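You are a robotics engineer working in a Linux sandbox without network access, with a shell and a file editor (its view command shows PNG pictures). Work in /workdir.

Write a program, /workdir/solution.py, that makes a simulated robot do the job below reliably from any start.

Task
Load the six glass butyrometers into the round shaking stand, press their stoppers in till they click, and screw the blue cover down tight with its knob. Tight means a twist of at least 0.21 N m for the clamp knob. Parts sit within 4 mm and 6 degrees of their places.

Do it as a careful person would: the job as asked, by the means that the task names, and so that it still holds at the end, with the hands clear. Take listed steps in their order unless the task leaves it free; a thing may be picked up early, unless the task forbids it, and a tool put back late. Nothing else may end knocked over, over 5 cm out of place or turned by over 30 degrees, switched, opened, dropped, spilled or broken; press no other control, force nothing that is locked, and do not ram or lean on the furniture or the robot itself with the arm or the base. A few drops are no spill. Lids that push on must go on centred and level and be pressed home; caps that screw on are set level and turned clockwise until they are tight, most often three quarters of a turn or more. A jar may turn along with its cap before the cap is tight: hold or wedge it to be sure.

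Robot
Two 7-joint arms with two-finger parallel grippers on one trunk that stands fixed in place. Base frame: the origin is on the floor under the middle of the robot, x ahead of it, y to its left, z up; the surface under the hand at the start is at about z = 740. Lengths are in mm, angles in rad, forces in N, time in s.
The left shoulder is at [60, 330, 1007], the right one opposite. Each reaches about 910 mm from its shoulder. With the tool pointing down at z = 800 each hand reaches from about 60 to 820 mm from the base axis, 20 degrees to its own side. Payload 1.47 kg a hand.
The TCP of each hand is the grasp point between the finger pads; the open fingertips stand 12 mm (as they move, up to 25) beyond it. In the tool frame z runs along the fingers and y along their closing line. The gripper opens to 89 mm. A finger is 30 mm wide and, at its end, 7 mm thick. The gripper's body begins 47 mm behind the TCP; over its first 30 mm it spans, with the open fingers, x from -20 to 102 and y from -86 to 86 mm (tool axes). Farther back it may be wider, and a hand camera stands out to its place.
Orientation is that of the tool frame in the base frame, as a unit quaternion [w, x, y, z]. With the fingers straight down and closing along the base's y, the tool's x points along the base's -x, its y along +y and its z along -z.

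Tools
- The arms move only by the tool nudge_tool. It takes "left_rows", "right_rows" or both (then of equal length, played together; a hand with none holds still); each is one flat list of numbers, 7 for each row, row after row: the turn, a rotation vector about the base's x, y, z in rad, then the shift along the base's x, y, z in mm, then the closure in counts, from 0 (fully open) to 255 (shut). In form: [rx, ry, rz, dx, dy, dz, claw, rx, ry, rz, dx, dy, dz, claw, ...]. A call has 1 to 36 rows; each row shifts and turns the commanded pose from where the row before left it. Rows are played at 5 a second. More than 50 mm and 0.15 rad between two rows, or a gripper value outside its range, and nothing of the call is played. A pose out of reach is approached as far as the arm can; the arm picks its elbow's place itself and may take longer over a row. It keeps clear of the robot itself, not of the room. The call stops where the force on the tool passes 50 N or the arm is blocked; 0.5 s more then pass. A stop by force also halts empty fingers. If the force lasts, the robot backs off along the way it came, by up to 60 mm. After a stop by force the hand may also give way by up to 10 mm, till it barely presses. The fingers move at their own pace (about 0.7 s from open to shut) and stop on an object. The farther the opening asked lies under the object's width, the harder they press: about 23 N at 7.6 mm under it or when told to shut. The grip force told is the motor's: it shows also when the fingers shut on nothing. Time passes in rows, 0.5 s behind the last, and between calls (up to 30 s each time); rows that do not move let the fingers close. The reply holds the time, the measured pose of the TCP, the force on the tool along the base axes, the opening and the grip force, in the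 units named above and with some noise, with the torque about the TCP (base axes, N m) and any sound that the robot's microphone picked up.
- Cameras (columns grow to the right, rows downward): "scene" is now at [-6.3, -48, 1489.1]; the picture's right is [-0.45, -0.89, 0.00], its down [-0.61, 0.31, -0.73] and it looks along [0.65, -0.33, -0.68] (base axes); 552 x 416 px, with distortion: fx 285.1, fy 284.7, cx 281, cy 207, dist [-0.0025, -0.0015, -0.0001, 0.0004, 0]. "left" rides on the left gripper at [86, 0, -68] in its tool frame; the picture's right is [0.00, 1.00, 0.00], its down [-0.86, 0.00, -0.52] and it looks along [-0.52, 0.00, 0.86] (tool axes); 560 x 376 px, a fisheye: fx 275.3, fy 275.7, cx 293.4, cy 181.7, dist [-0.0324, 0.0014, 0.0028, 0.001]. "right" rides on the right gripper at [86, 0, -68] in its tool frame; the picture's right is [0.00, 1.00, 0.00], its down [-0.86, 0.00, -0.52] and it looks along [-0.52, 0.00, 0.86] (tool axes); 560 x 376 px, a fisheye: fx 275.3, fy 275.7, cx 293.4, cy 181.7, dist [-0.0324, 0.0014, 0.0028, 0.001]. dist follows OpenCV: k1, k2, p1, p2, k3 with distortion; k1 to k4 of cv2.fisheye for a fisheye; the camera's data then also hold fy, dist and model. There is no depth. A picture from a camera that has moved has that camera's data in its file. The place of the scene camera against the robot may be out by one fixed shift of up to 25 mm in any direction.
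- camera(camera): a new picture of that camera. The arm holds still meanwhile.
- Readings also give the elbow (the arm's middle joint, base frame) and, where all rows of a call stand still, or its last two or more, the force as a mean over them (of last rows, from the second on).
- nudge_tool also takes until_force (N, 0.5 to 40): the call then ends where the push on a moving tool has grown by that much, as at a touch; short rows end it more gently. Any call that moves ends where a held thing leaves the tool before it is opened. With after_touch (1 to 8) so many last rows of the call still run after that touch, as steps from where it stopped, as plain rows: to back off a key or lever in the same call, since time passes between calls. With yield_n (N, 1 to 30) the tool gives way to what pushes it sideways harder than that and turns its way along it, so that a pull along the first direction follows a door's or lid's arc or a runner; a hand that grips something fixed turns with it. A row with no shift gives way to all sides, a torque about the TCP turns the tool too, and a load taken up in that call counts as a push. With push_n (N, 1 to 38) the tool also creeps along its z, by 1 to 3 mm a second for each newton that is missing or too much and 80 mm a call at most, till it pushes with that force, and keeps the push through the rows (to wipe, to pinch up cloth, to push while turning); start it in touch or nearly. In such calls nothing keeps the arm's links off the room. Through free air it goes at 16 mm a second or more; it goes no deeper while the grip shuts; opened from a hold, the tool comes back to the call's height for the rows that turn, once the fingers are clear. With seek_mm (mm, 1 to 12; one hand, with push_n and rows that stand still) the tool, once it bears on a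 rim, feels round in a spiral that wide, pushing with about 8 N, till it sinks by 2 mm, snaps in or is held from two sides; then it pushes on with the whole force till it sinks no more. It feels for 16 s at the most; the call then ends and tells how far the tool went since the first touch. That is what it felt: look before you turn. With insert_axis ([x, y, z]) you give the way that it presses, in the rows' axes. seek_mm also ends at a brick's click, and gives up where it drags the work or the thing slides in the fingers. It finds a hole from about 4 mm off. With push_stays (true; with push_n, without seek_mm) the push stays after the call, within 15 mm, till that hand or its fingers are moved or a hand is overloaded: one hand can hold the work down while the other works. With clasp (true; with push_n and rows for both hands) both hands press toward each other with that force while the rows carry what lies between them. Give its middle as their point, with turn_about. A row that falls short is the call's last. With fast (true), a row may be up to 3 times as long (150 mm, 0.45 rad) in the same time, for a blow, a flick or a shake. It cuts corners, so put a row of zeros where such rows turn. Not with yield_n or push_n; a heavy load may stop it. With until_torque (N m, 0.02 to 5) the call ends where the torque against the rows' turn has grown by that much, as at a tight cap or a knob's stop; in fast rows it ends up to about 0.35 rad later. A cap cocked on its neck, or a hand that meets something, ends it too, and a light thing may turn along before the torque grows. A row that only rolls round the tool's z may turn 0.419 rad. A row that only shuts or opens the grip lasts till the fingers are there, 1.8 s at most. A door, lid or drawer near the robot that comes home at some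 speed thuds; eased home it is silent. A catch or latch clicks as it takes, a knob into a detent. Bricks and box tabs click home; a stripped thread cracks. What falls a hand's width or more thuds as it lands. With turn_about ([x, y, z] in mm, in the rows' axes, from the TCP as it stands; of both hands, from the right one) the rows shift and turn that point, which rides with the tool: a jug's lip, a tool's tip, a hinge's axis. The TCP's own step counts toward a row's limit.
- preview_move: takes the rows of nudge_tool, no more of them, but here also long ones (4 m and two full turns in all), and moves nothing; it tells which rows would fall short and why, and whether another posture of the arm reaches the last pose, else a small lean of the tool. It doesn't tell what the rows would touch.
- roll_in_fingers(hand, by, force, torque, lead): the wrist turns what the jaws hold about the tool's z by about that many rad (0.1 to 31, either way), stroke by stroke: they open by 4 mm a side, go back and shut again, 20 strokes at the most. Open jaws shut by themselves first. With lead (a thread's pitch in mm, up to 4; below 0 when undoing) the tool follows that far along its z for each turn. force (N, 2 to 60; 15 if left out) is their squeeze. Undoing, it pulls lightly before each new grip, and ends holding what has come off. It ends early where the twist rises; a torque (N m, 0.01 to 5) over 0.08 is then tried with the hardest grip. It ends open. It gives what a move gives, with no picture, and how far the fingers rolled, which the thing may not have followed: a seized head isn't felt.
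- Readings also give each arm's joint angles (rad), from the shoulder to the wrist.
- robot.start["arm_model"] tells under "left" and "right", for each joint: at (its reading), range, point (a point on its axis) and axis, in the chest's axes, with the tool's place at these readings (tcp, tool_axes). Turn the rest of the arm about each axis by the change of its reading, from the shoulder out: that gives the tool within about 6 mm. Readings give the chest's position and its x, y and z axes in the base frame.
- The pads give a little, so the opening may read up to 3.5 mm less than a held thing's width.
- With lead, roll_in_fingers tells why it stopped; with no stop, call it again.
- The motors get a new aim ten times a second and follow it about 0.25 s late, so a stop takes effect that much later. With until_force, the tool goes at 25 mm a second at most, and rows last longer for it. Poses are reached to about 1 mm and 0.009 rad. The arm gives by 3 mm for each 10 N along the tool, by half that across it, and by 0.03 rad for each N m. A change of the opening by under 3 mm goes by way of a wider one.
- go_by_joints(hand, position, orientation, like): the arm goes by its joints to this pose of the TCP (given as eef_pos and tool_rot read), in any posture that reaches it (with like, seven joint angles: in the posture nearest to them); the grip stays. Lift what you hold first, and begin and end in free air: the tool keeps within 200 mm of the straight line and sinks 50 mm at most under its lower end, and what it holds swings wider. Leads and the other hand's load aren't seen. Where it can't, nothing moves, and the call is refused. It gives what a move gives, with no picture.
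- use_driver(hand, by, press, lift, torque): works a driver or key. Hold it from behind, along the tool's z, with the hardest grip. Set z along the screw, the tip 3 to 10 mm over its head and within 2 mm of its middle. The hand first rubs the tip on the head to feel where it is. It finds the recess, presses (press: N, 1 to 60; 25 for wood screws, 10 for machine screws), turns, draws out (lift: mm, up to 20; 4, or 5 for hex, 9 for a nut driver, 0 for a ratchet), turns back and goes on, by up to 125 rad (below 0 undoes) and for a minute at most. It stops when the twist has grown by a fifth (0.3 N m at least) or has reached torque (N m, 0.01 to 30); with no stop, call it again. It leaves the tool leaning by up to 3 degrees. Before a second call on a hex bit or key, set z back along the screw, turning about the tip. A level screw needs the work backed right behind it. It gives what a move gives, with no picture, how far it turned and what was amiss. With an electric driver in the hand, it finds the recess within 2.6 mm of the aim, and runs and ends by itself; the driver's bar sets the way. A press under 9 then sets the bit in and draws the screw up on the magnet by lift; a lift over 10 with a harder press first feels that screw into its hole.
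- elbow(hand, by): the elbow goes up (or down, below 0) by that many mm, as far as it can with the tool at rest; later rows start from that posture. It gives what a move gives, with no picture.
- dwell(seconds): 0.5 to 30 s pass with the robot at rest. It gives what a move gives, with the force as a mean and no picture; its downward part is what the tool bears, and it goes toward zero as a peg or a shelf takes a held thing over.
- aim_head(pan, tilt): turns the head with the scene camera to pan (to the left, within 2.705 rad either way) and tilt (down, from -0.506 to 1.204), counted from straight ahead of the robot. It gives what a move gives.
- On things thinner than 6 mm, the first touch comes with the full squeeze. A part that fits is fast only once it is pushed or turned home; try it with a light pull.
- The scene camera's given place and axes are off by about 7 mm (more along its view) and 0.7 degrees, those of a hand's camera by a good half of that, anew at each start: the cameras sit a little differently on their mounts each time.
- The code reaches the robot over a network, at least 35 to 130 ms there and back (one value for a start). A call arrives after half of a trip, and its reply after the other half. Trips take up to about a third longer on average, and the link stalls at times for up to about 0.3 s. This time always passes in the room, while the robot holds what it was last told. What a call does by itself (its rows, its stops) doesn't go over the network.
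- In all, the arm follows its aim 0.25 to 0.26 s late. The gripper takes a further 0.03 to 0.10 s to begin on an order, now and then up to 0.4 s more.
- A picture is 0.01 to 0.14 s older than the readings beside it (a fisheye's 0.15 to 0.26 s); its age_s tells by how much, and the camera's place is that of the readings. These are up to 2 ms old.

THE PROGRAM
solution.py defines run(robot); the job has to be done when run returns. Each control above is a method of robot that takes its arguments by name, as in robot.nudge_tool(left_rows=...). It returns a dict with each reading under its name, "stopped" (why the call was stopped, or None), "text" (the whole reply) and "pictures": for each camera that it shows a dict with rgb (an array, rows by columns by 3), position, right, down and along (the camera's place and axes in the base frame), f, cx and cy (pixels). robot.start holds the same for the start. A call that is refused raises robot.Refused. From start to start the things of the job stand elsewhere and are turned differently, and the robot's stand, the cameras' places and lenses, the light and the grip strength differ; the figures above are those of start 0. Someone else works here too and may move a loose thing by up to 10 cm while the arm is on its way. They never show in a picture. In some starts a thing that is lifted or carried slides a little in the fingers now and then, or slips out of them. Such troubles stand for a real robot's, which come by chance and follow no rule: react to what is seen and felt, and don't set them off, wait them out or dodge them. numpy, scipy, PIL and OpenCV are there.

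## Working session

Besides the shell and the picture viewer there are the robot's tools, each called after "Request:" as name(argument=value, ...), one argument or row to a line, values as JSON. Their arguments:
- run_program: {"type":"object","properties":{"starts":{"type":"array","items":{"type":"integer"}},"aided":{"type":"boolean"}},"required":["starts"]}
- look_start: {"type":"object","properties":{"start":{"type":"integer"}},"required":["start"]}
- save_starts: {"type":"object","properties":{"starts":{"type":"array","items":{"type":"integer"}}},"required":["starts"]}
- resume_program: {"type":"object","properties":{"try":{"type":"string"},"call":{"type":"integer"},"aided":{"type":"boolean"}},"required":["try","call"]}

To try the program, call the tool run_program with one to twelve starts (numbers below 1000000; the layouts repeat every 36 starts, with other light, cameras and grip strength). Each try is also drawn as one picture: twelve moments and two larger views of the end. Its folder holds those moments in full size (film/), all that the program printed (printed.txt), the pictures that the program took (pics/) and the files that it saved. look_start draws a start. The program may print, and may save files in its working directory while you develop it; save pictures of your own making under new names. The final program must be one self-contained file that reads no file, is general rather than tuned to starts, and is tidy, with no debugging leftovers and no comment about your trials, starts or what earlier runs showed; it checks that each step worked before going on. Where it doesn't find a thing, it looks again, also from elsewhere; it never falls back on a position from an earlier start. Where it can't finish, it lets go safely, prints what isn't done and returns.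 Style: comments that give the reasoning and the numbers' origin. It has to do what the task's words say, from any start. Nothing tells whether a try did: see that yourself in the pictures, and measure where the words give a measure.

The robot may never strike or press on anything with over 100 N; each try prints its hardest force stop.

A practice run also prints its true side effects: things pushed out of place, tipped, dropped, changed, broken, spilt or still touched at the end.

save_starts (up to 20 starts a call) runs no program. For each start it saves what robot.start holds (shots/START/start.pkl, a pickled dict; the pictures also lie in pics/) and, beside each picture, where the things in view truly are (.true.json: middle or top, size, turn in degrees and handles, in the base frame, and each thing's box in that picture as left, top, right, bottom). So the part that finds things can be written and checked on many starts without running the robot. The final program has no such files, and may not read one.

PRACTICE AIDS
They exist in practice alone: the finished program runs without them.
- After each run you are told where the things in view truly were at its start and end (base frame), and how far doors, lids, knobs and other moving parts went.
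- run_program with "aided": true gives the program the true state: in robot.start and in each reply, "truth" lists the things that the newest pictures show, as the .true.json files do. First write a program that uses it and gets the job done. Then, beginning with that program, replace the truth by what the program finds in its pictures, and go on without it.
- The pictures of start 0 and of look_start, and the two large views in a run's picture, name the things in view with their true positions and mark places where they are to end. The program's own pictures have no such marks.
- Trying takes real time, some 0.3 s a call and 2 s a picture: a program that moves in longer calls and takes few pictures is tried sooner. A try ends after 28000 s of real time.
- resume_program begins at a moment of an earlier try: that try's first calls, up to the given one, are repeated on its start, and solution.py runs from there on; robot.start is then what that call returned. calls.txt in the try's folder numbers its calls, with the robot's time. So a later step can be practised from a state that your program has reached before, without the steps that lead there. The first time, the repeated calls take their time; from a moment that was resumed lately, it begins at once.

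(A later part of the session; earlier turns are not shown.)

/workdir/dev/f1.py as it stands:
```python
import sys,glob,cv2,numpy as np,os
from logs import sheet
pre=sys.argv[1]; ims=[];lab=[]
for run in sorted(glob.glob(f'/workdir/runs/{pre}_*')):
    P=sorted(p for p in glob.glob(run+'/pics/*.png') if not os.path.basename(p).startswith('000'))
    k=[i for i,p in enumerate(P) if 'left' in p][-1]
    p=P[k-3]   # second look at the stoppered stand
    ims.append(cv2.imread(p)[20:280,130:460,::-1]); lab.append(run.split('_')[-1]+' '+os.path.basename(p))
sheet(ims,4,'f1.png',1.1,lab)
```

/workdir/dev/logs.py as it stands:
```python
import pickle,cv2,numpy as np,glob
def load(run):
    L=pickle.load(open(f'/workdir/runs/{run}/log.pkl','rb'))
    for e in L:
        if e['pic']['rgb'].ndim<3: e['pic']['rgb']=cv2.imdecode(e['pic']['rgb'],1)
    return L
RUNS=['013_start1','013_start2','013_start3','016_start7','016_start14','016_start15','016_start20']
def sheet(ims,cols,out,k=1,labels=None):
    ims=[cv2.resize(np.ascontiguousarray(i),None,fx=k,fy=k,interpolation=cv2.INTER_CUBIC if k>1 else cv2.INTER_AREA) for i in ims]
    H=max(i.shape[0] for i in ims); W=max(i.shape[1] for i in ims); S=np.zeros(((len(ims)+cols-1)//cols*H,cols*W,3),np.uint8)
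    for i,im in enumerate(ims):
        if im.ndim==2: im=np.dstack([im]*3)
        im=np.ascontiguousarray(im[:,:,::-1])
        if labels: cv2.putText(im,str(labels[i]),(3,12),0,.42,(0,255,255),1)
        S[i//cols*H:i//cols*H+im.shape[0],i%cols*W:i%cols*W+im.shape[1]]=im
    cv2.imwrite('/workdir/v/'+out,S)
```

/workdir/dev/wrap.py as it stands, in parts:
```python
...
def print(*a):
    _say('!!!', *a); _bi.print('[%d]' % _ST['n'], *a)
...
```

```bash
cd /workdir && python dev/f1.py 055 2>&1 | tail -3; ls runs/055_start147; head -c 600 runs/055_start147/calls.txt; echo; for s in $(seq 144 155); do echo "== $s"; grep -n "roll_in_fingers\|until_torque" runs/055_start$s/calls.txt | tail -1 | cut -c1-260; done; grep -n "go_by_joints" runs/055_start14[5789]/calls.txt | cut -c1-120
```

```text
calls.txt
film
film.png
pics
printed.txt
solution.py
1 5.8 s nudge_tool
2 8.5 s nudge_tool
3 11.4 s nudge_tool
4 12.8 s nudge_tool
5 13.9 s nudge_tool
6 15.1 s nudge_tool
7 16.2 s nudge_tool
8 17.2 s nudge_tool
9 17.9 s nudge_tool
10 19.0 s nudge_tool
11 19.9 s nudge_tool
12 20.9 s nudge_tool
13 21.8 s nudge_tool
14 22.6 s nudge_tool
15 23.6 s dwell
16 23.7 s camera
17 24.7 s nudge_tool
18 25.7 s nudge_tool
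19 26.7 s dwell
20 26.8 s camera
21 27.8 s nudge_tool
22 29.5 s nudge_tool
23 30.5 s dwell
24 30.6 s camera
25 33.8 s nudge_tool
26 34.6 s nudge_tool
27 35.7 s dwell
28 35.7 s camera
29 37.7 s nudge_tool
30 38.8 s nudge_tool
31 39.9 s nudge_t
== 144
463:463 785.8 s roll_in_fingers
== 145
611:611 991.9 s roll_in_fingers
== 146
417:417 764.2 s roll_in_fingers
== 147
472:472 812.1 s roll_in_fingers
== 148
487:487 845.6 s roll_in_fingers
== 149
561:561 896.5 s roll_in_fingers
== 150
503:503 879.3 s roll_in_fingers
== 151
425:425 776.5 s roll_in_fingers
== 152
531:531 867.6 s roll_in_fingers
== 153
450:450 762.5 s roll_in_fingers
== 154
427:427 815.4 s roll_in_fingers
== 155
494:494 843.1 s roll_in_fingers
runs/055_start145/calls.txt:206:206 273.6 s go_by_joints
runs/055_start147/calls.txt:429:429 617.8 s go_by_joints
runs/055_start148/calls.txt:425:425 605.6 s go_by_joints
runs/055_start149/calls.txt:69:69 91.9 s go_by_joints
```

View /workdir/runs/055_start147/film.png

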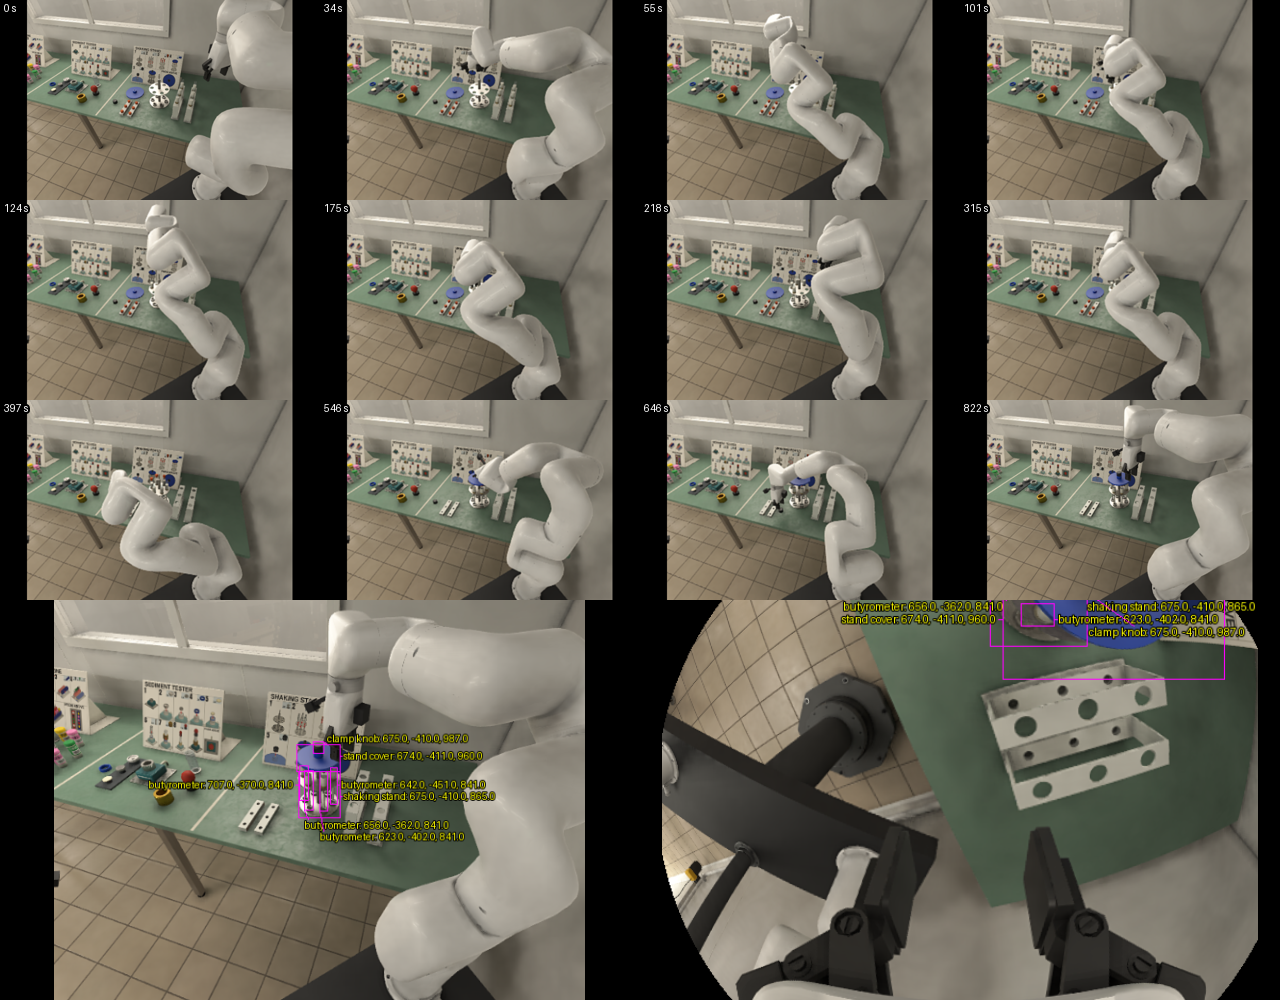

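```bash
cd /workdir && sed -n 385,432p runs/055_start147/calls.txt | tr '\n' ';'; echo; ls runs/055_start147/pics | tail -30 | tr '\n' ' '; cat dev/mk.sh; cat dev/x15.py; ls dev/*.py | tr '\n' ' '
```

```text
385 536.8 s nudge_tool;386 538.3 s nudge_tool;387 546.1 s nudge_tool;388 547.2 s dwell;389 547.2 s camera;390 548.5 s nudge_tool;391 549.4 s nudge_tool;392 550.5 s dwell;393 550.5 s camera;394 552.3 s nudge_tool;395 554.0 s nudge_tool;396 555.4 s nudge_tool;397 556.1 s nudge_tool;398 565.6 s nudge_tool;399 566.4 s nudge_tool;400 567.4 s dwell;401 567.5 s camera;402 568.5 s nudge_tool;403 569.2 s nudge_tool;404 570.0 s nudge_tool;405 571.7 s nudge_tool;406 572.9 s nudge_tool;407 574.0 s nudge_tool;408 574.9 s nudge_tool;409 577.2 s nudge_tool;410 579.8 s nudge_tool;411 591.0 s nudge_tool;412 591.7 s nudge_tool;413 593.2 s nudge_tool;414 594.0 s nudge_tool;415 594.9 s nudge_tool;416 595.6 s nudge_tool;417 596.4 s nudge_tool;418 597.1 s nudge_tool;419 600.4 s nudge_tool;420 601.6 s nudge_tool;421 602.5 s nudge_tool;422 604.3 s nudge_tool;423 606.0 s nudge_tool;424 607.2 s nudge_tool;425 608.3 s nudge_tool;426 609.2 s nudge_tool;427 610.9 s nudge_tool;428 612.7 s nudge_tool;429 617.8 s go_by_joints;430 618.5 s nudge_tool;431 619.6 s nudge_tool;432 620.5 s nudge_tool;
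396_right.json 396_right.png 401_right.json 401_right.png 406_right.json 406_right.png 419_right.json 419_right.png 422_left.json 422_left.png 429_right.json 429_right.png 435_right.json 435_right.png 439_right.json 439_right.png 447_right.json 447_right.png 485_right.json 485_right.png 490_right.json 490_right.png 495_right.json 495_right.png 503_right.json 503_right.png 515_right.json 515_right.png 528_right.json 528_right.png cat dev/main.py dev/wrap.py $1 > solution.py; python -B -c "import solution"; rm -f out.txt; date


_init = Job.__init__
def _init2(self, robot):
    _init(self, robot)
    self.holes = [STOPPERED] * 6
    self.posture = [-0.75, -0.44, 0.35, 1.99, 0.14, 1.55, 1.14]
    self.survey()
Job.__init__ = _init2
_fs = Job.find_stand
Job.find_stand = lambda self, views: _fs(self, views) if self.calibrated else np.array([634., -314, np.radians(27)])
_cl = choose_leans
def choose_leans(spots, opening, tilts):
    r = _cl(spots, opening, tilts); _say('  leans', [_fmt(R) for R in r], [round(float(ease(s, opening, R)), 2) for s, R in zip(spots, r)]); return r
dev/crop.py dev/e40.py dev/e41.py dev/e42.py dev/e43.py dev/e44.py dev/e50.py dev/e51.py dev/e52.py dev/ed.py dev/elb.py dev/ev.py dev/exp.py dev/f1.py dev/f5.py dev/g1.py dev/g10.py dev/g11.py dev/g2.py dev/g3.py dev/g4.py dev/g5.py dev/g6.py dev/g7.py dev/g8.py dev/g9.py dev/geo.py dev/inject.py dev/kin.py dev/lib0.py dev/lib1.py dev/lik.py dev/lik2.py dev/logs.py dev/m1.py dev/m2.py dev/m3.py dev/m4.py dev/main.py dev/main_shift.py dev/main_v1.py dev/main_v2.py dev/main_v3.py dev/main_v4.py dev/main_v5.py dev/main_v6.py dev/main_v7.py dev/main_v8.py dev/p1.py dev/plan.py dev/proto.py dev/q1.py dev/q2.py dev/rp.py dev/s1.py dev/s10.py dev/s11.py dev/s12.py dev/s13.py dev/s14.py dev/s2.py dev/s3.py dev/s4.py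 dev/s5.py dev/s6.py dev/s7.py dev/s8.py dev/s9.py dev/see.py dev/sheet.py dev/skel.py dev/summ.py dev/t1.py dev/t10.py dev/t2.py dev/t3.py dev/t4.py dev/t5.py dev/t6.py dev/t7.py dev/t8.py dev/t9.py dev/tr.py dev/u1.py dev/u10.py dev/u2.py dev/u3.py dev/u4.py dev/u5.py dev/u6.py dev/u7.py dev/u8.py dev/u9.py dev/wrap.py dev/x1.py dev/x10.py dev/x11.py dev/x12.py dev/x13.py dev/x14.py dev/x15.py dev/x16.py dev/x2.py dev/x3.py dev/x4.py dev/x5.py dev/x6.py dev/x7.py dev/x8.py dev/x9.py dev/xx.py 
```

View /workdir/v/f1.png

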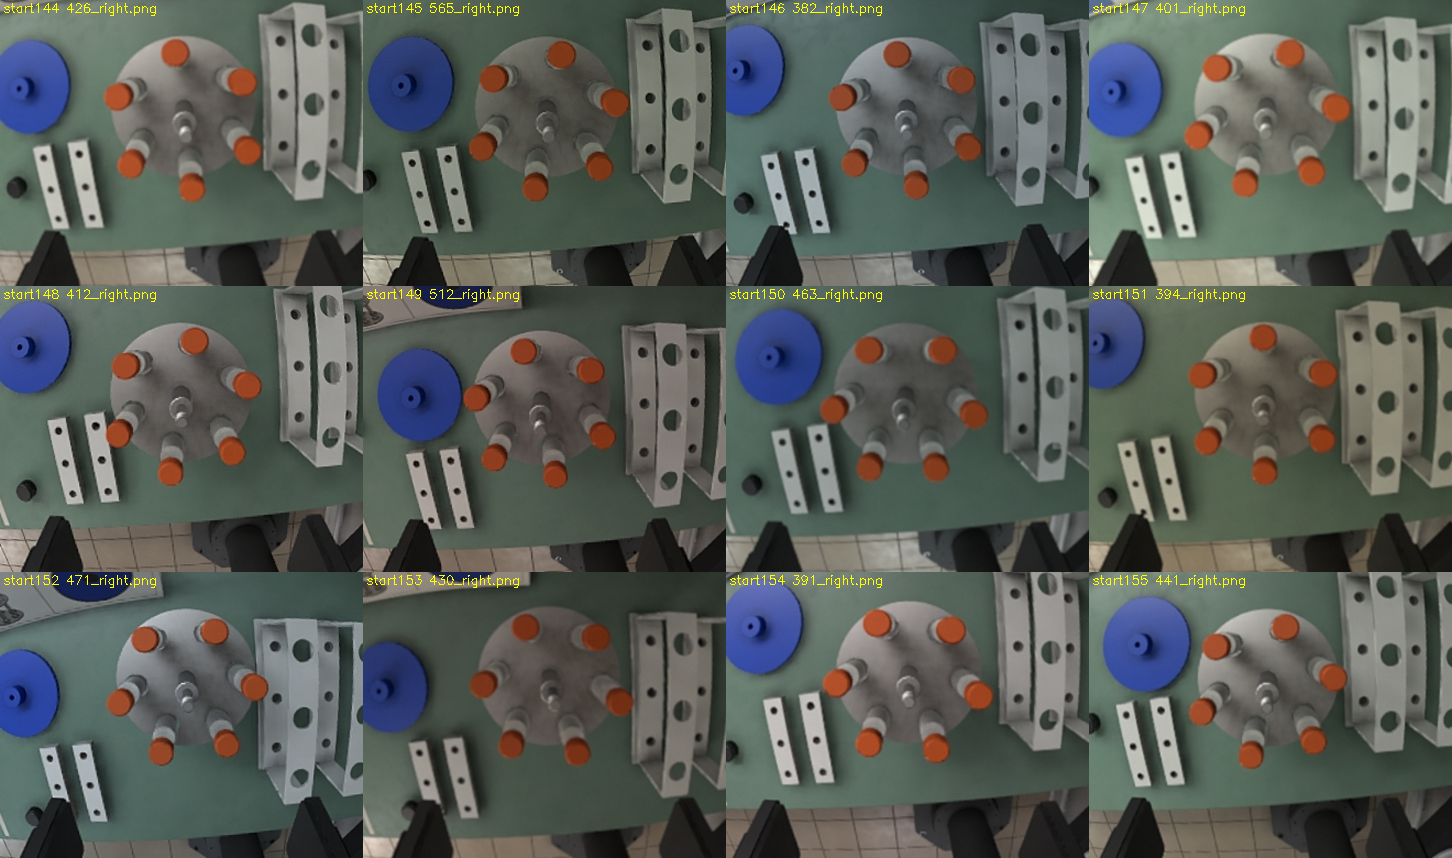

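```bash
cd /workdir && cp solution.py dev/main_v9.py && cat > solution.py <<'EOF'
def run(robot):
    print(robot.start["text"])
EOF
```

```text
(no output)
```

Request:
resume_program(
  try="055_start147",
  call=424,
)

```text
start 147: the program ran to its end; ended at 607 s after 0 calls; force stops 0; side effects: none; picture: runs/056_start147/film.png
truly, at the start (base frame, mm): shaking stand middle [675.0, -410.0, 865.0], turned -128.0 degrees; butyrometer middle [502.0, -446.0, 841.0], turned -135.0 degrees; butyrometer middle [442.0, -506.0, 841.0], turned -135.0 degrees; butyrometer middle [555.0, -499.0, 841.0], turned -135.0 degrees; butyrometer middle [495.0, -559.0, 841.0], turned -135.0 degrees; butyrometer middle [608.0, -552.0, 841.0], turned -135.0 degrees; butyrometer middle [548.0, -612.0, 841.0], turned -135.0 degrees; stand cover middle [856.0, -282.0, 755.0], turned -158.0 degrees; rubber stopper middle [646.0, -172.0, 759.0], turned -135.0 degrees; rubber stopper middle [688.0, -130.0, 759.0], turned -135.0 degrees; rubber stopper middle [682.0, -209.0, 759.0], turned -135.0 degrees; rubber stopper middle [725.0, -166.0, 759.0], turned -135.0 degrees; rubber stopper middle [719.0, -246.0, 759.0], turned -135.0 degrees; rubber stopper middle [762.0, -203.0, 759.0], turned -135.0 degrees; clamp knob middle [820.0, -113.0, 751.0], turned -148.0 degrees
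truly, at the end (base frame, mm): shaking stand middle [675.0, -410.0, 865.0], turned -128.0 degrees; butyrometer middle [656.0, -362.0, 841.0], turned -125.0 degrees; butyrometer middle [707.0, -370.0, 841.0], turned -85.0 degrees; butyrometer middle [726.0, -418.0, 841.0], turned -124.0 degrees; butyrometer middle [623.0, -402.0, 841.0], turned -72.0 degrees; stand cover middle [674.0, -410.0, 960.0], turned -128.0 degrees; rubber stopper middle [656.0, -362.0, 937.0], turned -145.0 degrees; rubber stopper middle [623.0, -402.0, 937.0], turned 175.0 degrees; rubber stopper middle [707.0, -370.0, 937.0], turned 175.0 degrees; rubber stopper middle [642.0, -451.0, 937.0], turned -106.0 degrees; rubber stopper middle [726.0, -418.0, 937.0], turned -135.0 degrees; rubber stopper middle [694.0, -458.0, 937.0], turned -145.0 degrees; clamp knob middle [648.0, -250.0, 751.0], turned -108.0 degrees; leaflet middle [939.0, -521.0, 873.0], turned -134.0 degrees
t: 607.2
left_eef_pos: [539.2, 270.1, 1070.0]
left_tool_rot: [0.614, 0.355, 0.352, -0.611]
left_force: [-0.3, -0.9, -0.3]
left_torque: [-0.02, 0.03, -0.01]
left_grip_width: 88.9
left_grip_force: 0.0
left_joint angles: [-1.07, 0.738, 0.799, 1.962, 1.304, 1.822, 0.782]
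left_elbow: [199.7, 510.6, 1199.4]
right_eef_pos: [645.1, -250.7, 1040.8]
right_tool_rot: [-0.014, 0.95, 0.263, 0.169]
right_force: [-0.1, -0.2, 0.1]
right_torque: [0.0, 0.0, 0.04]
right_grip_width: 48.4
right_grip_force: 0.0
right_joint angles: [0.284, 1.011, -1.148, 0.464, -2.023, -1.595, 2.47]
right_elbow: [323.2, -303.5, 1145.5]
right hand out of reach, approached as far as the arm can: row 3 (row 3: the arm is stretched; short by 1.0 mm and 0.122 rad)
right joints allow a turn about the tool's z of: [0.698, -5.585]
chest position: [0.1, -0.1, 1006.9]
chest axes: [[1.0, 0.0, 0.0], [0.0, 1.0, 0.0], [0.0, 0.0, 1.0]]
head pan, tilt: [-0.504, 0.754]
```

```bash
cd /workdir && cp dev/main.py solution.py && cmp solution.py dev/main_v9.py
```

```text
(no output)
```

Request:
run_program(
  starts=[156,157,158,159,160,161,162,163,164,165,166,167],
)

```text
start 156: the program ran to its end; ended at 778 s after 452 calls; force stops 0; side effects: none; picture: runs/057_start156/film.png
truly, at the start (base frame, mm): shaking stand middle [697.0, -411.0, 865.0], turned -150.0 degrees; butyrometer middle [502.0, -446.0, 841.0], turned -135.0 degrees; butyrometer middle [442.0, -506.0, 841.0], turned -135.0 degrees; butyrometer middle [555.0, -499.0, 841.0], turned -135.0 degrees; butyrometer middle [495.0, -559.0, 841.0], turned -135.0 degrees; butyrometer middle [608.0, -552.0, 841.0], turned -135.0 degrees; butyrometer middle [548.0, -612.0, 841.0], turned -135.0 degrees; stand cover middle [849.0, -273.0, 755.0], turned -133.0 degrees; rubber stopper middle [646.0, -172.0, 759.0], turned -135.0 degrees; rubber stopper middle [688.0, -130.0, 759.0], turned -135.0 degrees; rubber stopper middle [682.0, -209.0, 759.0], turned -135.0 degrees; rubber stopper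 middle [725.0, -166.0, 759.0], turned -135.0 degrees; rubber stopper middle [719.0, -246.0, 759.0], turned -135.0 degrees; rubber stopper middle [762.0, -203.0, 759.0], turned -135.0 degrees; clamp knob middle [713.0, -85.0, 751.0], turned -139.0 degrees
truly, at the end (base frame, mm): shaking stand middle [697.0, -411.0, 865.0], turned -149.0 degrees; butyrometer middle [652.0, -437.0, 841.0], turned -144.0 degrees; butyrometer middle [695.0, -359.0, 841.0], turned -152.0 degrees; butyrometer middle [651.0, -386.0, 841.0], turned -94.0 degrees; stand cover middle [696.0, -410.0, 960.0], turned -89.0 degrees; rubber stopper middle [695.0, -359.0, 937.0], turned -144.0 degrees; rubber stopper middle [651.0, -386.0, 937.0], turned -163.0 degrees; rubber stopper middle [741.0, -384.0, 937.0], turned -133.0 degrees; rubber stopper middle [652.0, -437.0, 937.0], turned -124.0 degrees; rubber stopper middle [742.0, -435.0, 937.0], turned -134.0 degrees; rubber stopper middle [698.0, -462.0, 937.0], turned -85.0 degrees; clamp knob middle [697.0, -411.0, 987.0], turned -157.0 degrees
Done: six butyrometers loaded and stoppered, the cover on and its knob tight.

start 157: the program ran to its end; ended at 857 s after 498 calls; force stops 0; side effects: none; picture: runs/057_start157/film.png
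truly, at the start (base frame, mm): shaking stand middle [695.0, -421.0, 865.0], turned -150.0 degrees; butyrometer middle [502.0, -446.0, 841.0], turned -135.0 degrees; butyrometer middle [442.0, -506.0, 841.0], turned -135.0 degrees; butyrometer middle [555.0, -499.0, 841.0], turned -135.0 degrees; butyrometer middle [495.0, -559.0, 841.0], turned -135.0 degrees; butyrometer middle [608.0, -552.0, 841.0], turned -135.0 degrees; butyrometer middle [548.0, -612.0, 841.0], turned -135.0 degrees; stand cover middle [857.0, -255.0, 755.0], turned -135.0 degrees; rubber stopper middle [646.0, -172.0, 759.0], turned -135.0 degrees; rubber stopper middle [688.0, -130.0, 759.0], turned -135.0 degrees; rubber stopper middle [682.0, -209.0, 759.0], turned -135.0 degrees; rubber stopper middle [725.0, -166.0, 759.0], turned -135.0 degrees; rubber stopper middle [719.0, -246.0, 759.0], turned -135.0 degrees; rubber stopper middle [762.0, -203.0, 759.0], turned -135.0 degrees; clamp knob middle [739.0, -82.0, 751.0], turned -115.0 degrees
truly, at the end (base frame, mm): shaking stand middle [642.0, -428.0, 865.0], turned -149.0 degrees; butyrometer middle [688.0, -453.0, 841.0], turned -155.0 degrees; butyrometer middle [597.0, -454.0, 841.0], turned -144.0 degrees; butyrometer middle [686.0, -401.0, 841.0], turned -105.0 degrees; butyrometer middle [596.0, -402.0, 841.0], turned -95.0 degrees; butyrometer middle [642.0, -376.0, 841.0], turned -145.0 degrees; butyrometer middle [643.0, -479.0, 841.0], turned -75.0 degrees; stand cover middle [642.0, -428.0, 960.0], turned -149.0 degrees; rubber stopper middle [642.0, -376.0, 937.0], turned -144.0 degrees; rubber stopper middle [596.0, -402.0, 937.0], turned -85.0 degrees; rubber stopper middle [686.0, -401.0, 937.0], turned -56.0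 degrees; rubber stopper middle [597.0, -454.0, 937.0], turned -125.0 degrees; rubber stopper middle [688.0, -453.0, 937.0], turned -116.0 degrees; rubber stopper middle [643.0, -479.0, 937.0], turned -85.0 degrees; clamp knob middle [642.0, -428.0, 987.0], turned -103.0 degrees
Trouble: the views of the stand don't agree
Done: six butyrometers loaded and stoppered, the cover on and its knob tight.

start 158: the program ran to its end; ended at 834 s after 469 calls; force stops 0; side effects: none; picture: runs/057_start158/film.png
truly, at the start (base frame, mm): shaking stand middle [711.0, -432.0, 865.0], turned -143.0 degrees; butyrometer middle [502.0, -446.0, 841.0], turned -135.0 degrees; butyrometer middle [442.0, -506.0, 841.0], turned -135.0 degrees; butyrometer middle [555.0, -499.0, 841.0], turned -135.0 degrees; butyrometer middle [495.0, -559.0, 841.0], turned -135.0 degrees; butyrometer middle [608.0, -552.0, 841.0], turned -135.0 degrees; butyrometer middle [548.0, -612.0, 841.0], turned -135.0 degrees; stand cover middle [861.0, -284.0, 755.0], turned -149.0 degrees; rubber stopper middle [646.0, -172.0, 759.0], turned -135.0 degrees; rubber stopper middle [688.0, -130.0, 759.0], turned -135.0 degrees; rubber stopper middle [682.0, -209.0, 759.0], turned -135.0 degrees; rubber stopper middle [725.0, -166.0, 759.0], turned -135.0 degrees; rubber stopper middle [719.0, -246.0, 759.0], turned -135.0 degrees; rubber stopper middle [762.0, -203.0, 759.0], turned -135.0 degrees; clamp knob middle [801.0, -99.0, 751.0], turned -136.0 degrees
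truly, at the end (base frame, mm): shaking stand middle [711.0, -432.0, 865.0], turned -144.0 degrees; butyrometer middle [705.0, -380.0, 841.0], turned -145.0 degrees; butyrometer middle [668.0, -463.0, 841.0], turned -135.0 degrees; butyrometer middle [663.0, -411.0, 841.0], turned -85.0 degrees; stand cover middle [711.0, -432.0, 960.0], turned -144.0 degrees; rubber stopper middle [668.0, -463.0, 937.0], turned -115.0 degrees; rubber stopper middle [663.0, -411.0, 937.0], turned -116.0 degrees; rubber stopper middle [754.0, -402.0, 937.0], turned -116.0 degrees; rubber stopper middle [705.0, -380.0, 937.0], turned -165.0 degrees; rubber stopper middle [759.0, -453.0, 937.0], turned -136.0 degrees; rubber stopper middle [716.0, -484.0, 937.0], turned -156.0 degrees; clamp knob middle [711.0, -432.0, 987.0], turned -125.0 degrees
Done: six butyrometers loaded and stoppered, the cover on and its knob tight.

start 159: the program ran to its end; ended at 846 s after 482 calls; force stops 0; side effects: none; picture: runs/057_start159/film.png
truly, at the start (base frame, mm): shaking stand middle [655.0, -370.0, 865.0], turned -121.0 degrees; butyrometer middle [502.0, -446.0, 841.0], turned -135.0 degrees; butyrometer middle [442.0, -506.0, 841.0], turned -135.0 degrees; butyrometer middle [555.0, -499.0, 841.0], turned -135.0 degrees; butyrometer middle [495.0, -559.0, 841.0], turned -135.0 degrees; butyrometer middle [608.0, -552.0, 841.0], turned -135.0 degrees; butyrometer middle [548.0, -612.0, 841.0], turned -135.0 degrees; stand cover middle [862.0, -269.0, 755.0], turned -144.0 degrees; rubber stopper middle [646.0, -172.0, 759.0], turned -135.0 degrees; rubber stopper middle [688.0, -130.0, 759.0], turned -135.0 degrees; rubber stopper middle [682.0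, -209.0, 759.0], turned -135.0 degrees; rubber stopper middle [725.0, -166.0, 759.0], turned -135.0 degrees; rubber stopper middle [719.0, -246.0, 759.0], turned -135.0 degrees; rubber stopper middle [762.0, -203.0, 759.0], turned -135.0 degrees; clamp knob middle [911.0, -149.0, 751.0], turned -157.0 degrees
truly, at the end (base frame, mm): shaking stand middle [654.0, -370.0, 865.0], turned -122.0 degrees; butyrometer middle [603.0, -368.0, 841.0], turned -176.0 degrees; butyrometer middle [682.0, -326.0, 841.0], turned -86.0 degrees; butyrometer middle [679.0, -415.0, 841.0], turned -176.0 degrees; butyrometer middle [630.0, -324.0, 841.0], turned -124.0 degrees; butyrometer middle [627.0, -415.0, 841.0], turned -116.0 degrees; stand cover middle [654.0, -370.0, 960.0], turned -122.0 degrees; rubber stopper middle [627.0, -415.0, 937.0], turned -116.0 degrees; rubber stopper middle [603.0, -368.0, 937.0], turned -176.0 degrees; rubber stopper middle [679.0, -415.0, 937.0], turned 164.0 degrees; rubber stopper middle [630.0, -324.0, 937.0], turned -147.0 degrees; rubber stopper middle [706.0, -371.0, 937.0], turned -99.0 degrees; rubber stopper middle [682.0, -326.0, 937.0], turned 173.0 degrees; clamp knob middle [654.0, -370.0, 987.0], turned -161.0 degrees
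Done: six butyrometers loaded and stoppered, the cover on and its knob tight.

start 160: the program ran to its end; ended at 1001 s after 562 calls; force stops 0; side effects: none; picture: runs/057_start160/film.png
truly, at the start (base frame, mm): shaking stand middle [637.0, -399.0, 865.0], turned -125.0 degrees; butyrometer middle [502.0, -446.0, 841.0], turned -135.0 degrees; butyrometer middle [442.0, -506.0, 841.0], turned -135.0 degrees; butyrometer middle [555.0, -499.0, 841.0], turned -135.0 degrees; butyrometer middle [495.0, -559.0, 841.0], turned -135.0 degrees; butyrometer middle [608.0, -552.0, 841.0], turned -135.0 degrees; butyrometer middle [548.0, -612.0, 841.0], turned -135.0 degrees; stand cover middle [883.0, -298.0, 755.0], turned -152.0 degrees; rubber stopper middle [646.0, -172.0, 759.0], turned -135.0 degrees; rubber stopper middle [688.0, -130.0, 759.0], turned -135.0 degrees; rubber stopper middle [682.0, -209.0, 759.0], turned -135.0 degrees; rubber stopper middle [725.0, -166.0, 759.0], turned -135.0 degrees; rubber stopper middle [719.0, -246.0, 759.0], turned -135.0 degrees; rubber stopper middle [762.0, -203.0, 759.0], turned -135.0 degrees; clamp knob middle [832.0, -103.0, 751.0], turned -151.0 degrees
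truly, at the end (base frame, mm): shaking stand middle [623.0, -326.0, 865.0], turned -128.0 degrees; butyrometer middle [656.0, -286.0, 841.0], turned -85.0 degrees; butyrometer middle [573.0, -319.0, 841.0], turned -75.0 degrees; butyrometer middle [604.0, -279.0, 841.0], turned -125.0 degrees; butyrometer middle [643.0, -375.0, 841.0], turned 167.0 degrees; butyrometer middle [675.0, -333.0, 841.0], turned -144.0 degrees; butyrometer middle [591.0, -368.0, 841.0], turned -124.0 degrees; stand cover middle [624.0, -327.0, 960.0], turned -128.0 degrees; rubber stopper middle [643.0, -375.0, 937.0], turned -175.0 degrees; rubber stopper middle [573.0, -319.0, 937.0], turned 175.0 degrees; rubber stopper middle [656.0, -286.0, 937.0], turned -145.0 degrees; rubber stopper middle [591.0, -368.0, 937.0], turned -95.0 degrees; rubber stopper middle [675.0, -333.0, 937.0], turned -65.0 degrees; rubber stopper middle [604.0, -279.0, 937.0], turned -94.0 degrees; clamp knob middle [623.0, -326.0, 987.0], turned -178.0 degrees
Trouble: the views of the stand don't agree
Done: six butyrometers loaded and stoppered, the cover on and its knob tight.

start 161: the program ran to its end; ended at 916 s after 557 calls; force stops 0; side effects: none; picture: runs/057_start161/film.png
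truly, at the start (base frame, mm): shaking stand middle [654.0, -396.0, 865.0], turned -139.0 degrees; butyrometer middle [502.0, -446.0, 841.0], turned -135.0 degrees; butyrometer middle [442.0, -506.0, 841.0], turned -135.0 degrees; butyrometer middle [555.0, -499.0, 841.0], turned -135.0 degrees; butyrometer middle [495.0, -559.0, 841.0], turned -135.0 degrees; butyrometer middle [608.0, -552.0, 841.0], turned -135.0 degrees; butyrometer middle [548.0, -612.0, 841.0], turned -135.0 degrees; stand cover middle [810.0, -302.0, 755.0], turned -139.0 degrees; rubber stopper middle [646.0, -172.0, 759.0], turned -135.0 degrees; rubber stopper middle [688.0, -130.0, 759.0], turned -135.0 degrees; rubber stopper middle [682.0, -209.0, 759.0], turned -135.0 degrees; rubber stopper middle [725.0, -166.0, 759.0], turned -135.0 degrees; rubber stopper middle [719.0, -246.0, 759.0], turned -135.0 degrees; rubber stopper middle [762.0, -203.0, 759.0], turned -135.0 degrees; clamp knob middle [757.0, -79.0, 751.0], turned -144.0 degrees
truly, at the end (base frame, mm): shaking stand middle [654.0, -396.0, 865.0], turned -139.0 degrees; butyrometer middle [644.0, -344.0, 841.0], turned -132.0 degrees; butyrometer middle [694.0, -363.0, 841.0], turned -85.0 degrees; butyrometer middle [604.0, -379.0, 841.0], turned -84.0 degrees; butyrometer middle [703.0, -414.0, 841.0], turned -134.0 degrees; butyrometer middle [614.0, -429.0, 841.0], turned -131.0 degrees; stand cover middle [654.0, -396.0, 960.0], turned -80.0 degrees; rubber stopper middle [644.0, -344.0, 937.0], turned -135.0 degrees; rubber stopper middle [604.0, -379.0, 937.0], turned -134.0 degrees; rubber stopper middle [694.0, -363.0, 937.0], turned -55.0 degrees; rubber stopper middle [614.0, -429.0, 937.0], turned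 -148.0 degrees; rubber stopper middle [703.0, -414.0, 937.0], turned -135.0 degrees; rubber stopper middle [663.0, -448.0, 937.0], turned -76.0 degrees; clamp knob middle [654.0, -396.0, 987.0], turned -145.0 degrees
Trouble: stopped in row 4 (right hand): the held thing left the tool; the commanded pose is now the measured one
Done: six butyrometers loaded and stoppered, the cover on and its knob tight.

start 162: the program ran to its end; ended at 797 s after 471 calls; force stops 0; side effects: none; picture: runs/057_start162/film.png
truly, at the start (base frame, mm): shaking stand middle [651.0, -391.0, 865.0], turned -140.0 degrees; butyrometer middle [502.0, -446.0, 841.0], turned -135.0 degrees; butyrometer middle [442.0, -506.0, 841.0], turned -135.0 degrees; butyrometer middle [555.0, -499.0, 841.0], turned -135.0 degrees; butyrometer middle [495.0, -559.0, 841.0], turned -135.0 degrees; butyrometer middle [608.0, -552.0, 841.0], turned -135.0 degrees; butyrometer middle [548.0, -612.0, 841.0], turned -135.0 degrees; stand cover middle [852.0, -309.0, 755.0], turned -161.0 degrees; rubber stopper middle [646.0, -172.0, 759.0], turned -135.0 degrees; rubber stopper middle [688.0, -130.0, 759.0], turned -135.0 degrees; rubber stopper middle [682.0, -209.0, 759.0], turned -135.0 degrees; rubber stopper middle [725.0, -166.0, 759.0], turned -135.0 degrees; rubber stopper middle [719.0, -246.0, 759.0], turned -135.0 degrees; rubber stopper middle [762.0, -203.0, 759.0], turned -135.0 degrees; clamp knob middle [755.0, -118.0, 751.0], turned -147.0 degrees
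truly, at the end (base frame, mm): shaking stand middle [651.0, -391.0, 865.0], turned -140.0 degrees; butyrometer middle [643.0, -341.0, 841.0], turned -145.0 degrees; butyrometer middle [691.0, -358.0, 841.0], turned -93.0 degrees; butyrometer middle [603.0, -374.0, 841.0], turned -85.0 degrees; butyrometer middle [700.0, -409.0, 841.0], turned -135.0 degrees; butyrometer middle [611.0, -425.0, 841.0], turned -134.0 degrees; stand cover middle [652.0, -391.0, 960.0], turned -139.0 degrees; rubber stopper middle [643.0, -341.0, 937.0], turned -135.0 degrees; rubber stopper middle [603.0, -374.0, 937.0], turned -135.0 degrees; rubber stopper middle [691.0, -358.0, 937.0], turned -56.0 degrees; rubber stopper middle [611.0, -425.0, 937.0], turned -135.0 degrees; rubber stopper middle [700.0, -409.0, 937.0], turned -135.0 degrees; rubber stopper middle [660.0, -443.0, 937.0], turned -89.0 degrees; clamp knob middle [651.0, -391.0, 987.0], turned -167.0 degrees
Done: six butyrometers loaded and stoppered, the cover on and its knob tight.

start 163: the program ran to its end; ended at 712 s after 450 calls; force stops 0; side effects: none; picture: runs/057_start163/film.png
truly, at the start (base frame, mm): shaking stand middle [679.0, -397.0, 865.0], turned -152.0 degrees; butyrometer middle [502.0, -446.0, 841.0], turned -135.0 degrees; butyrometer middle [442.0, -506.0, 841.0], turned -135.0 degrees; butyrometer middle [555.0, -499.0, 841.0], turned -135.0 degrees; butyrometer middle [495.0, -559.0, 841.0], turned -135.0 degrees; butyrometer middle [608.0, -552.0, 841.0], turned -135.0 degrees; butyrometer middle [548.0, -612.0, 841.0], turned -135.0 degrees; stand cover middle [884.0, -269.0, 755.0], turned -132.0 degrees; rubber stopper middle [646.0, -172.0,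 759.0], turned -135.0 degrees; rubber stopper middle [688.0, -130.0, 759.0], turned -135.0 degrees; rubber stopper middle [682.0, -209.0, 759.0], turned -135.0 degrees; rubber stopper middle [725.0, -166.0, 759.0], turned -135.0 degrees; rubber stopper middle [719.0, -246.0, 759.0], turned -135.0 degrees; rubber stopper middle [762.0, -203.0, 759.0], turned -135.0 degrees; clamp knob middle [766.0, -106.0, 751.0], turned -161.0 degrees
truly, at the end (base frame, mm): shaking stand middle [679.0, -397.0, 865.0], turned -152.0 degrees; butyrometer middle [613.0, -448.0, 752.0], turned -140.0 degrees; butyrometer middle [678.0, -448.0, 841.0], turned -85.0 degrees; butyrometer middle [724.0, -373.0, 841.0], turned 175.0 degrees; butyrometer middle [723.0, -425.0, 841.0], turned -55.0 degrees; butyrometer middle [680.0, -345.0, 841.0], turned -155.0 degrees; butyrometer middle [635.0, -370.0, 841.0], turned -92.0 degrees; stand cover middle [884.0, -269.0, 755.0], turned -132.0 degrees; rubber stopper middle [646.0, -172.0, 759.0], turned -135.0 degrees; rubber stopper middle [688.0, -130.0, 759.0], turned -135.0 degrees; rubber stopper middle [682.0, -209.0, 759.0], turned -135.0 degrees; rubber stopper middle [725.0, -166.0, 759.0], turned -135.0 degrees; rubber stopper middle [719.0, -246.0, 759.0], turned -135.0 degrees; rubber stopper middle [762.0, -203.0, 759.0], turned -135.0 degrees; clamp knob middle [766.0, -106.0, 751.0], turned -161.0 degrees
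Trouble: the butyrometer doesn't go down into the stand
Trouble while putting back: the butyrometer doesn't go back into its hole
Trouble while putting back: the butyrometer doesn't go back into its hole
Trouble: no butyrometer is to be seen
Trouble: no butyrometer is to be seen
Trouble: no butyrometer is to be seen
Trouble: no butyrometer is to be seen
Trouble: no butyrometer is to be seen
Not done: 1 butyrometer(s) to put in, 6 stopper(s) to put in, 1 cover(s) to put in, 1 knob(s) to put in, the knob to tighten.

start 164: the program ran to its end; ended at 817 s after 432 calls; force stops 0; side effects: none; picture: runs/057_start164/film.png
truly, at the start (base frame, mm): shaking stand middle [718.0, -400.0, 865.0], turned -136.0 degrees; butyrometer middle [502.0, -446.0, 841.0], turned -135.0 degrees; butyrometer middle [442.0, -506.0, 841.0], turned -135.0 degrees; butyrometer middle [555.0, -499.0, 841.0], turned -135.0 degrees; butyrometer middle [495.0, -559.0, 841.0], turned -135.0 degrees; butyrometer middle [608.0, -552.0, 841.0], turned -135.0 degrees; butyrometer middle [548.0, -612.0, 841.0], turned -135.0 degrees; stand cover middle [864.0, -245.0, 755.0], turned -135.0 degrees; rubber stopper middle [646.0, -172.0, 759.0], turned -135.0 degrees; rubber stopper middle [688.0, -130.0, 759.0], turned -135.0 degrees; rubber stopper middle [682.0, -209.0, 759.0], turned -135.0 degrees; rubber stopper middle [725.0, -166.0, 759.0], turned -135.0 degrees; rubber stopper middle [719.0, -246.0, 759.0], turned -135.0 degrees; rubber stopper middle [762.0, -203.0, 759.0], turned -135.0 degrees; clamp knob middle [780.0, -102.0, 751.0], turned -112.0 degrees
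truly, at the end (base frame, mm): shaking stand middle [718.0, -400.0, 865.0], turned -136.0 degrees; butyrometer middle [706.0, -350.0, 841.0], turned -135.0 degrees; butyrometer middle [680.0, -436.0, 841.0], turned -135.0 degrees; butyrometer middle [768.0, -415.0, 841.0], turned -135.0 degrees; butyrometer middle [668.0, -386.0, 841.0], turned -75.0 degrees; butyrometer middle [755.0, -364.0, 841.0], turned -165.0 degrees; butyrometer middle [731.0, -451.0, 841.0], turned -85.0 degrees; stand cover middle [719.0, -400.0, 960.0], turned -136.0 degrees; rubber stopper middle [680.0, -436.0, 937.0], turned -105.0 degrees; rubber stopper middle [668.0, -386.0, 937.0], turned -156.0 degrees; rubber stopper middle [755.0, -364.0, 937.0], turned -106.0 degrees; rubber stopper middle [706.0, -350.0, 937.0], turned -155.0 degrees; rubber stopper middle [768.0, -415.0, 937.0], turned -135.0 degrees; rubber stopper middle [731.0, -451.0, 937.0], turned -155.0 degrees; clamp knob middle [718.0, -400.0, 987.0], turned -113.0 degrees
Done: six butyrometers loaded and stoppered, the cover on and its knob tight.

start 165: the program ran to its end; ended at 784 s after 431 calls; force stops 0; side effects: none; picture: runs/057_start165/film.png
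truly, at the start (base frame, mm): shaking stand middle [654.0, -389.0, 865.0], turned -138.0 degrees; butyrometer middle [502.0, -446.0, 841.0], turned -135.0 degrees; butyrometer middle [442.0, -506.0, 841.0], turned -135.0 degrees; butyrometer middle [555.0, -499.0, 841.0], turned -135.0 degrees; butyrometer middle [495.0, -559.0, 841.0], turned -135.0 degrees; butyrometer middle [608.0, -552.0, 841.0], turned -135.0 degrees; butyrometer middle [548.0, -612.0, 841.0], turned -135.0 degrees; stand cover middle [856.0, -289.0, 755.0], turned -128.0 degrees; rubber stopper middle [646.0, -172.0, 759.0], turned -135.0 degrees; rubber stopper middle [688.0, -130.0, 759.0], turned -135.0 degrees; rubber stopper middle [682.0, -209.0, 759.0], turned -135.0 degrees; rubber stopper middle [725.0, -166.0, 759.0], turned -135.0 degrees; rubber stopper middle [719.0, -246.0, 759.0], turned -135.0 degrees; rubber stopper middle [762.0, -203.0, 759.0], turned -135.0 degrees; clamp knob middle [808.0, -158.0, 751.0], turned -169.0 degrees
truly, at the end (base frame, mm): shaking stand middle [654.0, -389.0, 865.0], turned -138.0 degrees; butyrometer middle [643.0, -339.0, 841.0], turned -135.0 degrees; butyrometer middle [665.0, -439.0, 841.0], turned 166.0 degrees; butyrometer middle [692.0, -353.0, 841.0], turned -95.0 degrees; butyrometer middle [604.0, -373.0, 841.0], turned -75.0 degrees; butyrometer middle [615.0, -424.0, 841.0], turned -135.0 degrees; stand cover middle [654.0, -388.0, 960.0], turned -77.0 degrees; rubber stopper middle [643.0, -339.0, 937.0], turned -135.0 degrees; rubber stopper middle [604.0, -373.0, 937.0], turned -155.0 degrees; rubber stopper middle [692.0, -353.0, 937.0], turned -56.0 degrees; rubber stopper middle [615.0, -424.0, 937.0], turned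 -126.0 degrees; rubber stopper middle [703.0, -405.0, 937.0], turned -115.0 degrees; rubber stopper middle [665.0, -439.0, 937.0], turned 165.0 degrees; clamp knob middle [654.0, -389.0, 987.0], turned -160.0 degrees
Done: six butyrometers loaded and stoppered, the cover on and its knob tight.

start 166: the program ran to its end; ended at 898 s after 544 calls; force stops 0; side effects: none; picture: runs/057_start166/film.png
truly, at the start (base frame, mm): shaking stand middle [707.0, -418.0, 865.0], turned -130.0 degrees; butyrometer middle [502.0, -446.0, 841.0], turned -135.0 degrees; butyrometer middle [442.0, -506.0, 841.0], turned -135.0 degrees; butyrometer middle [555.0, -499.0, 841.0], turned -135.0 degrees; butyrometer middle [495.0, -559.0, 841.0], turned -135.0 degrees; butyrometer middle [608.0, -552.0, 841.0], turned -135.0 degrees; butyrometer middle [548.0, -612.0, 841.0], turned -135.0 degrees; stand cover middle [828.0, -280.0, 755.0], turned -133.0 degrees; rubber stopper middle [646.0, -172.0, 759.0], turned -135.0 degrees; rubber stopper middle [688.0, -130.0, 759.0], turned -135.0 degrees; rubber stopper middle [682.0, -209.0, 759.0], turned -135.0 degrees; rubber stopper middle [725.0, -166.0, 759.0], turned -135.0 degrees; rubber stopper middle [719.0, -246.0, 759.0], turned -135.0 degrees; rubber stopper middle [762.0, -203.0, 759.0], turned -135.0 degrees; clamp knob middle [855.0, -124.0, 751.0], turned -103.0 degrees
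truly, at the end (base frame, mm): shaking stand middle [707.0, -418.0, 865.0], turned -130.0 degrees; butyrometer middle [689.0, -369.0, 841.0], turned -135.0 degrees; butyrometer middle [673.0, -458.0, 841.0], turned -125.0 degrees; butyrometer middle [656.0, -410.0, 841.0], turned 175.0 degrees; butyrometer middle [740.0, -378.0, 841.0], turned -164.0 degrees; stand cover middle [708.0, -418.0, 960.0], turned -130.0 degrees; rubber stopper middle [673.0, -458.0, 937.0], turned -125.0 degrees; rubber stopper middle [656.0, -410.0, 937.0], turned 175.0 degrees; rubber stopper middle [740.0, -378.0, 937.0], turned -105.0 degrees; rubber stopper middle [689.0, -369.0, 937.0], turned -145.0 degrees; rubber stopper middle [759.0, -427.0, 937.0], turned -135.0 degrees; rubber stopper middle [724.0, -468.0, 937.0], turned -153.0 degrees; clamp knob middle [707.0, -418.0, 987.0], turned -89.0 degrees
Done: six butyrometers loaded and stoppered, the cover on and its knob tight.

start 167: the program ran to its end; ended at 880 s after 511 calls; force stops 0; side effects: none; picture: runs/057_start167/film.png
truly, at the start (base frame, mm): shaking stand middle [659.0, -373.0, 865.0], turned -141.0 degrees; butyrometer middle [502.0, -445.0, 841.0], turned -135.0 degrees; butyrometer middle [442.0, -506.0, 841.0], turned -135.0 degrees; butyrometer middle [555.0, -499.0, 841.0], turned -135.0 degrees; butyrometer middle [495.0, -559.0, 841.0], turned -135.0 degrees; butyrometer middle [608.0, -552.0, 841.0], turned -135.0 degrees; butyrometer middle [548.0, -612.0, 841.0], turned -135.0 degrees; stand cover middle [855.0, -281.0, 755.0], turned -116.0 degrees; rubber stopper middle [646.0, -172.0, 759.0], turned -135.0 degrees; rubber stopper middle [688.0, -129.0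, 759.0], turned -135.0 degrees; rubber stopper middle [682.0, -209.0, 759.0], turned -135.0 degrees; rubber stopper middle [725.0, -166.0, 759.0], turned -135.0 degrees; rubber stopper middle [719.0, -245.0, 759.0], turned -135.0 degrees; rubber stopper middle [762.0, -203.0, 759.0], turned -135.0 degrees; clamp knob middle [784.0, -115.0, 751.0], turned -123.0 degrees
truly, at the end (base frame, mm): shaking stand middle [659.0, -373.0, 865.0], turned -140.0 degrees; butyrometer middle [650.0, -323.0, 841.0], turned -143.0 degrees; butyrometer middle [668.0, -425.0, 841.0], turned -71.0 degrees; butyrometer middle [699.0, -339.0, 841.0], turned -93.0 degrees; butyrometer middle [611.0, -356.0, 841.0], turned -86.0 degrees; butyrometer middle [708.0, -392.0, 841.0], turned -133.0 degrees; butyrometer middle [620.0, -406.0, 841.0], turned -132.0 degrees; stand cover middle [659.0, -374.0, 960.0], turned -79.0 degrees; rubber stopper middle [650.0, -323.0, 937.0], turned -154.0 degrees; rubber stopper middle [611.0, -356.0, 937.0], turned -74.0 degrees; rubber stopper middle [699.0, -339.0, 937.0], turned -54.0 degrees; rubber stopper middle [708.0, -392.0, 937.0], turned -97.0 degrees; rubber stopper middle [668.0, -425.0, 937.0], turned -74.0 degrees; clamp knob middle [659.0, -373.0, 987.0], turned -94.0 degrees
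Trouble: the butyrometer is not in the fingers
Done: six butyrometers loaded and stoppered, the cover on and its knob tight.
```

```bash
cd /workdir && sed -n 175,262p runs/057_start163/calls.txt | awk '{printf "%s:%s:%s ", $1,$2,substr($4,1,3)}'; echo; ls runs/057_start163/pics | grep png | tr '\n' ' '; cat dev/sheet.py | head -30
```

```text
175:226.4:cam 176:227.5:nud 177:228.7:nud 178:229.7:nud 179:230.8:dwe 180:230.9:cam 181:232.3:nud 182:233.1:nud 183:234.2:dwe 184:234.3:cam 185:261.5:nud 186:262.5:nud 187:263.5:nud 188:264.5:nud 189:265.5:nud 190:268.2:nud 191:269.1:nud 192:270.1:dwe 193:270.2:cam 194:271.2:nud 195:272.0:nud 196:273.6:nud 197:274.4:nud 198:275.8:nud 199:277.0:nud 200:278.6:nud 201:279.7:dwe 202:279.8:cam 203:280.8:nud 204:281.6:nud 205:282.7:elb 206:283.5:nud 207:284.3:nud 208:285.1:nud 209:285.9:nud 210:286.9:nud 211:288.4:nud 212:289.4:dwe 213:289.6:cam 214:290.4:nud 215:295.1:nud 216:297.7:nud 217:300.8:nud 218:302.0:nud 219:303.0:nud 220:304.6:nud 221:306.2:nud 222:307.8:nud 223:308.6:nud 224:311.4:nud 225:312.2:nud 226:313.3:dwe 227:313.4:cam 228:314.3:nud 229:315.2:nud 230:316.8:nud 231:317.6:nud 232:318.8:nud 233:320.0:nud 234:321.6:nud 235:322.7:dwe 236:322.8:cam 237:324.5:nud 238:325.3:nud 239:327.2:nud 240:328.3:dwe 241:328.4:cam 242:329.2:nud 243:333.9:nud 244:336.7:nud 245:339.7:nud 246:340.9:nud 247:342.1:nud 248:343.6:nud 249:345.5:nud 250:348.3:nud 251:349.1:nud 252:350.2:dwe 253:350.3:cam 254:351.3:nud 255:352.1:nud 256:353.7:nud 257:355.1:nud 258:356.3:nud 259:357.9:nud 260:359.1:dwe 261:359.1:cam 262:360.9:nud 
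000_left.png 000_right.png 000_scene.png 021_right.png 026_right.png 030_right.png 034_right.png 040_right.png 044_right.png 051_right.png 056_right.png 060_right.png 067_right.png 076_right.png 082_right.png 097_right.png 106_right.png 111_right.png 131_right.png 140_right.png 148_right.png 179_right.png 183_right.png 188_right.png 192_right.png 197_right.png 201_right.png 206_right.png 211_right.png 215_right.png 225_right.png 235_right.png 246_right.png 262_right.png 272_right.png 277_right.png 290_right.png 299_right.png 303_right.png 320_right.png 324_right.png 328_right.png 334_right.png 338_right.png 342_right.png 346_right.png 352_right.png 356_right.png 368_right.png 372_right.png 376_right.png 381_right.png 385_right.png 389_right.png 393_right.png 398_right.png 403_right.png 415_right.png 419_right.png 423_right.png 427_right.png 432_right.png 436_right.png 440_right.png 445_right.png 449_right.png 461_right.png 465_right.png 469_right.png 473_right.png 477_right.png 481_right.png 486_right.png 491_right.png 495_right.png import sys, cv2, numpy as np, os
out=sys.argv[1]; cols=int(sys.argv[2]); k=float(sys.argv[3]); fs=sys.argv[4:]
ims=[]
for f in fs:
    im=cv2.imread(f); im=cv2.resize(im,None,fx=k,fy=k,interpolation=cv2.INTER_CUBIC if k>1 else cv2.INTER_AREA)
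    cv2.putText(im,'/'.join(f.split('/')[-3::2])[:-4],(5,15),0,0.5,(0,255,255),1); ims.append(im)
H=max(i.shape[0] for i in ims); W=max(i.shape[1] for i in ims)
rows=(len(ims)+cols-1)//cols
S=np.zeros((rows*H,cols*W,3),np.uint8)
for i,im in enumerate(ims): S[i//cols*H:i//cols*H+im.shape[0],i%cols*W:i%cols*W+im.shape[1]]=im
cv2.imwrite(out,S)
```

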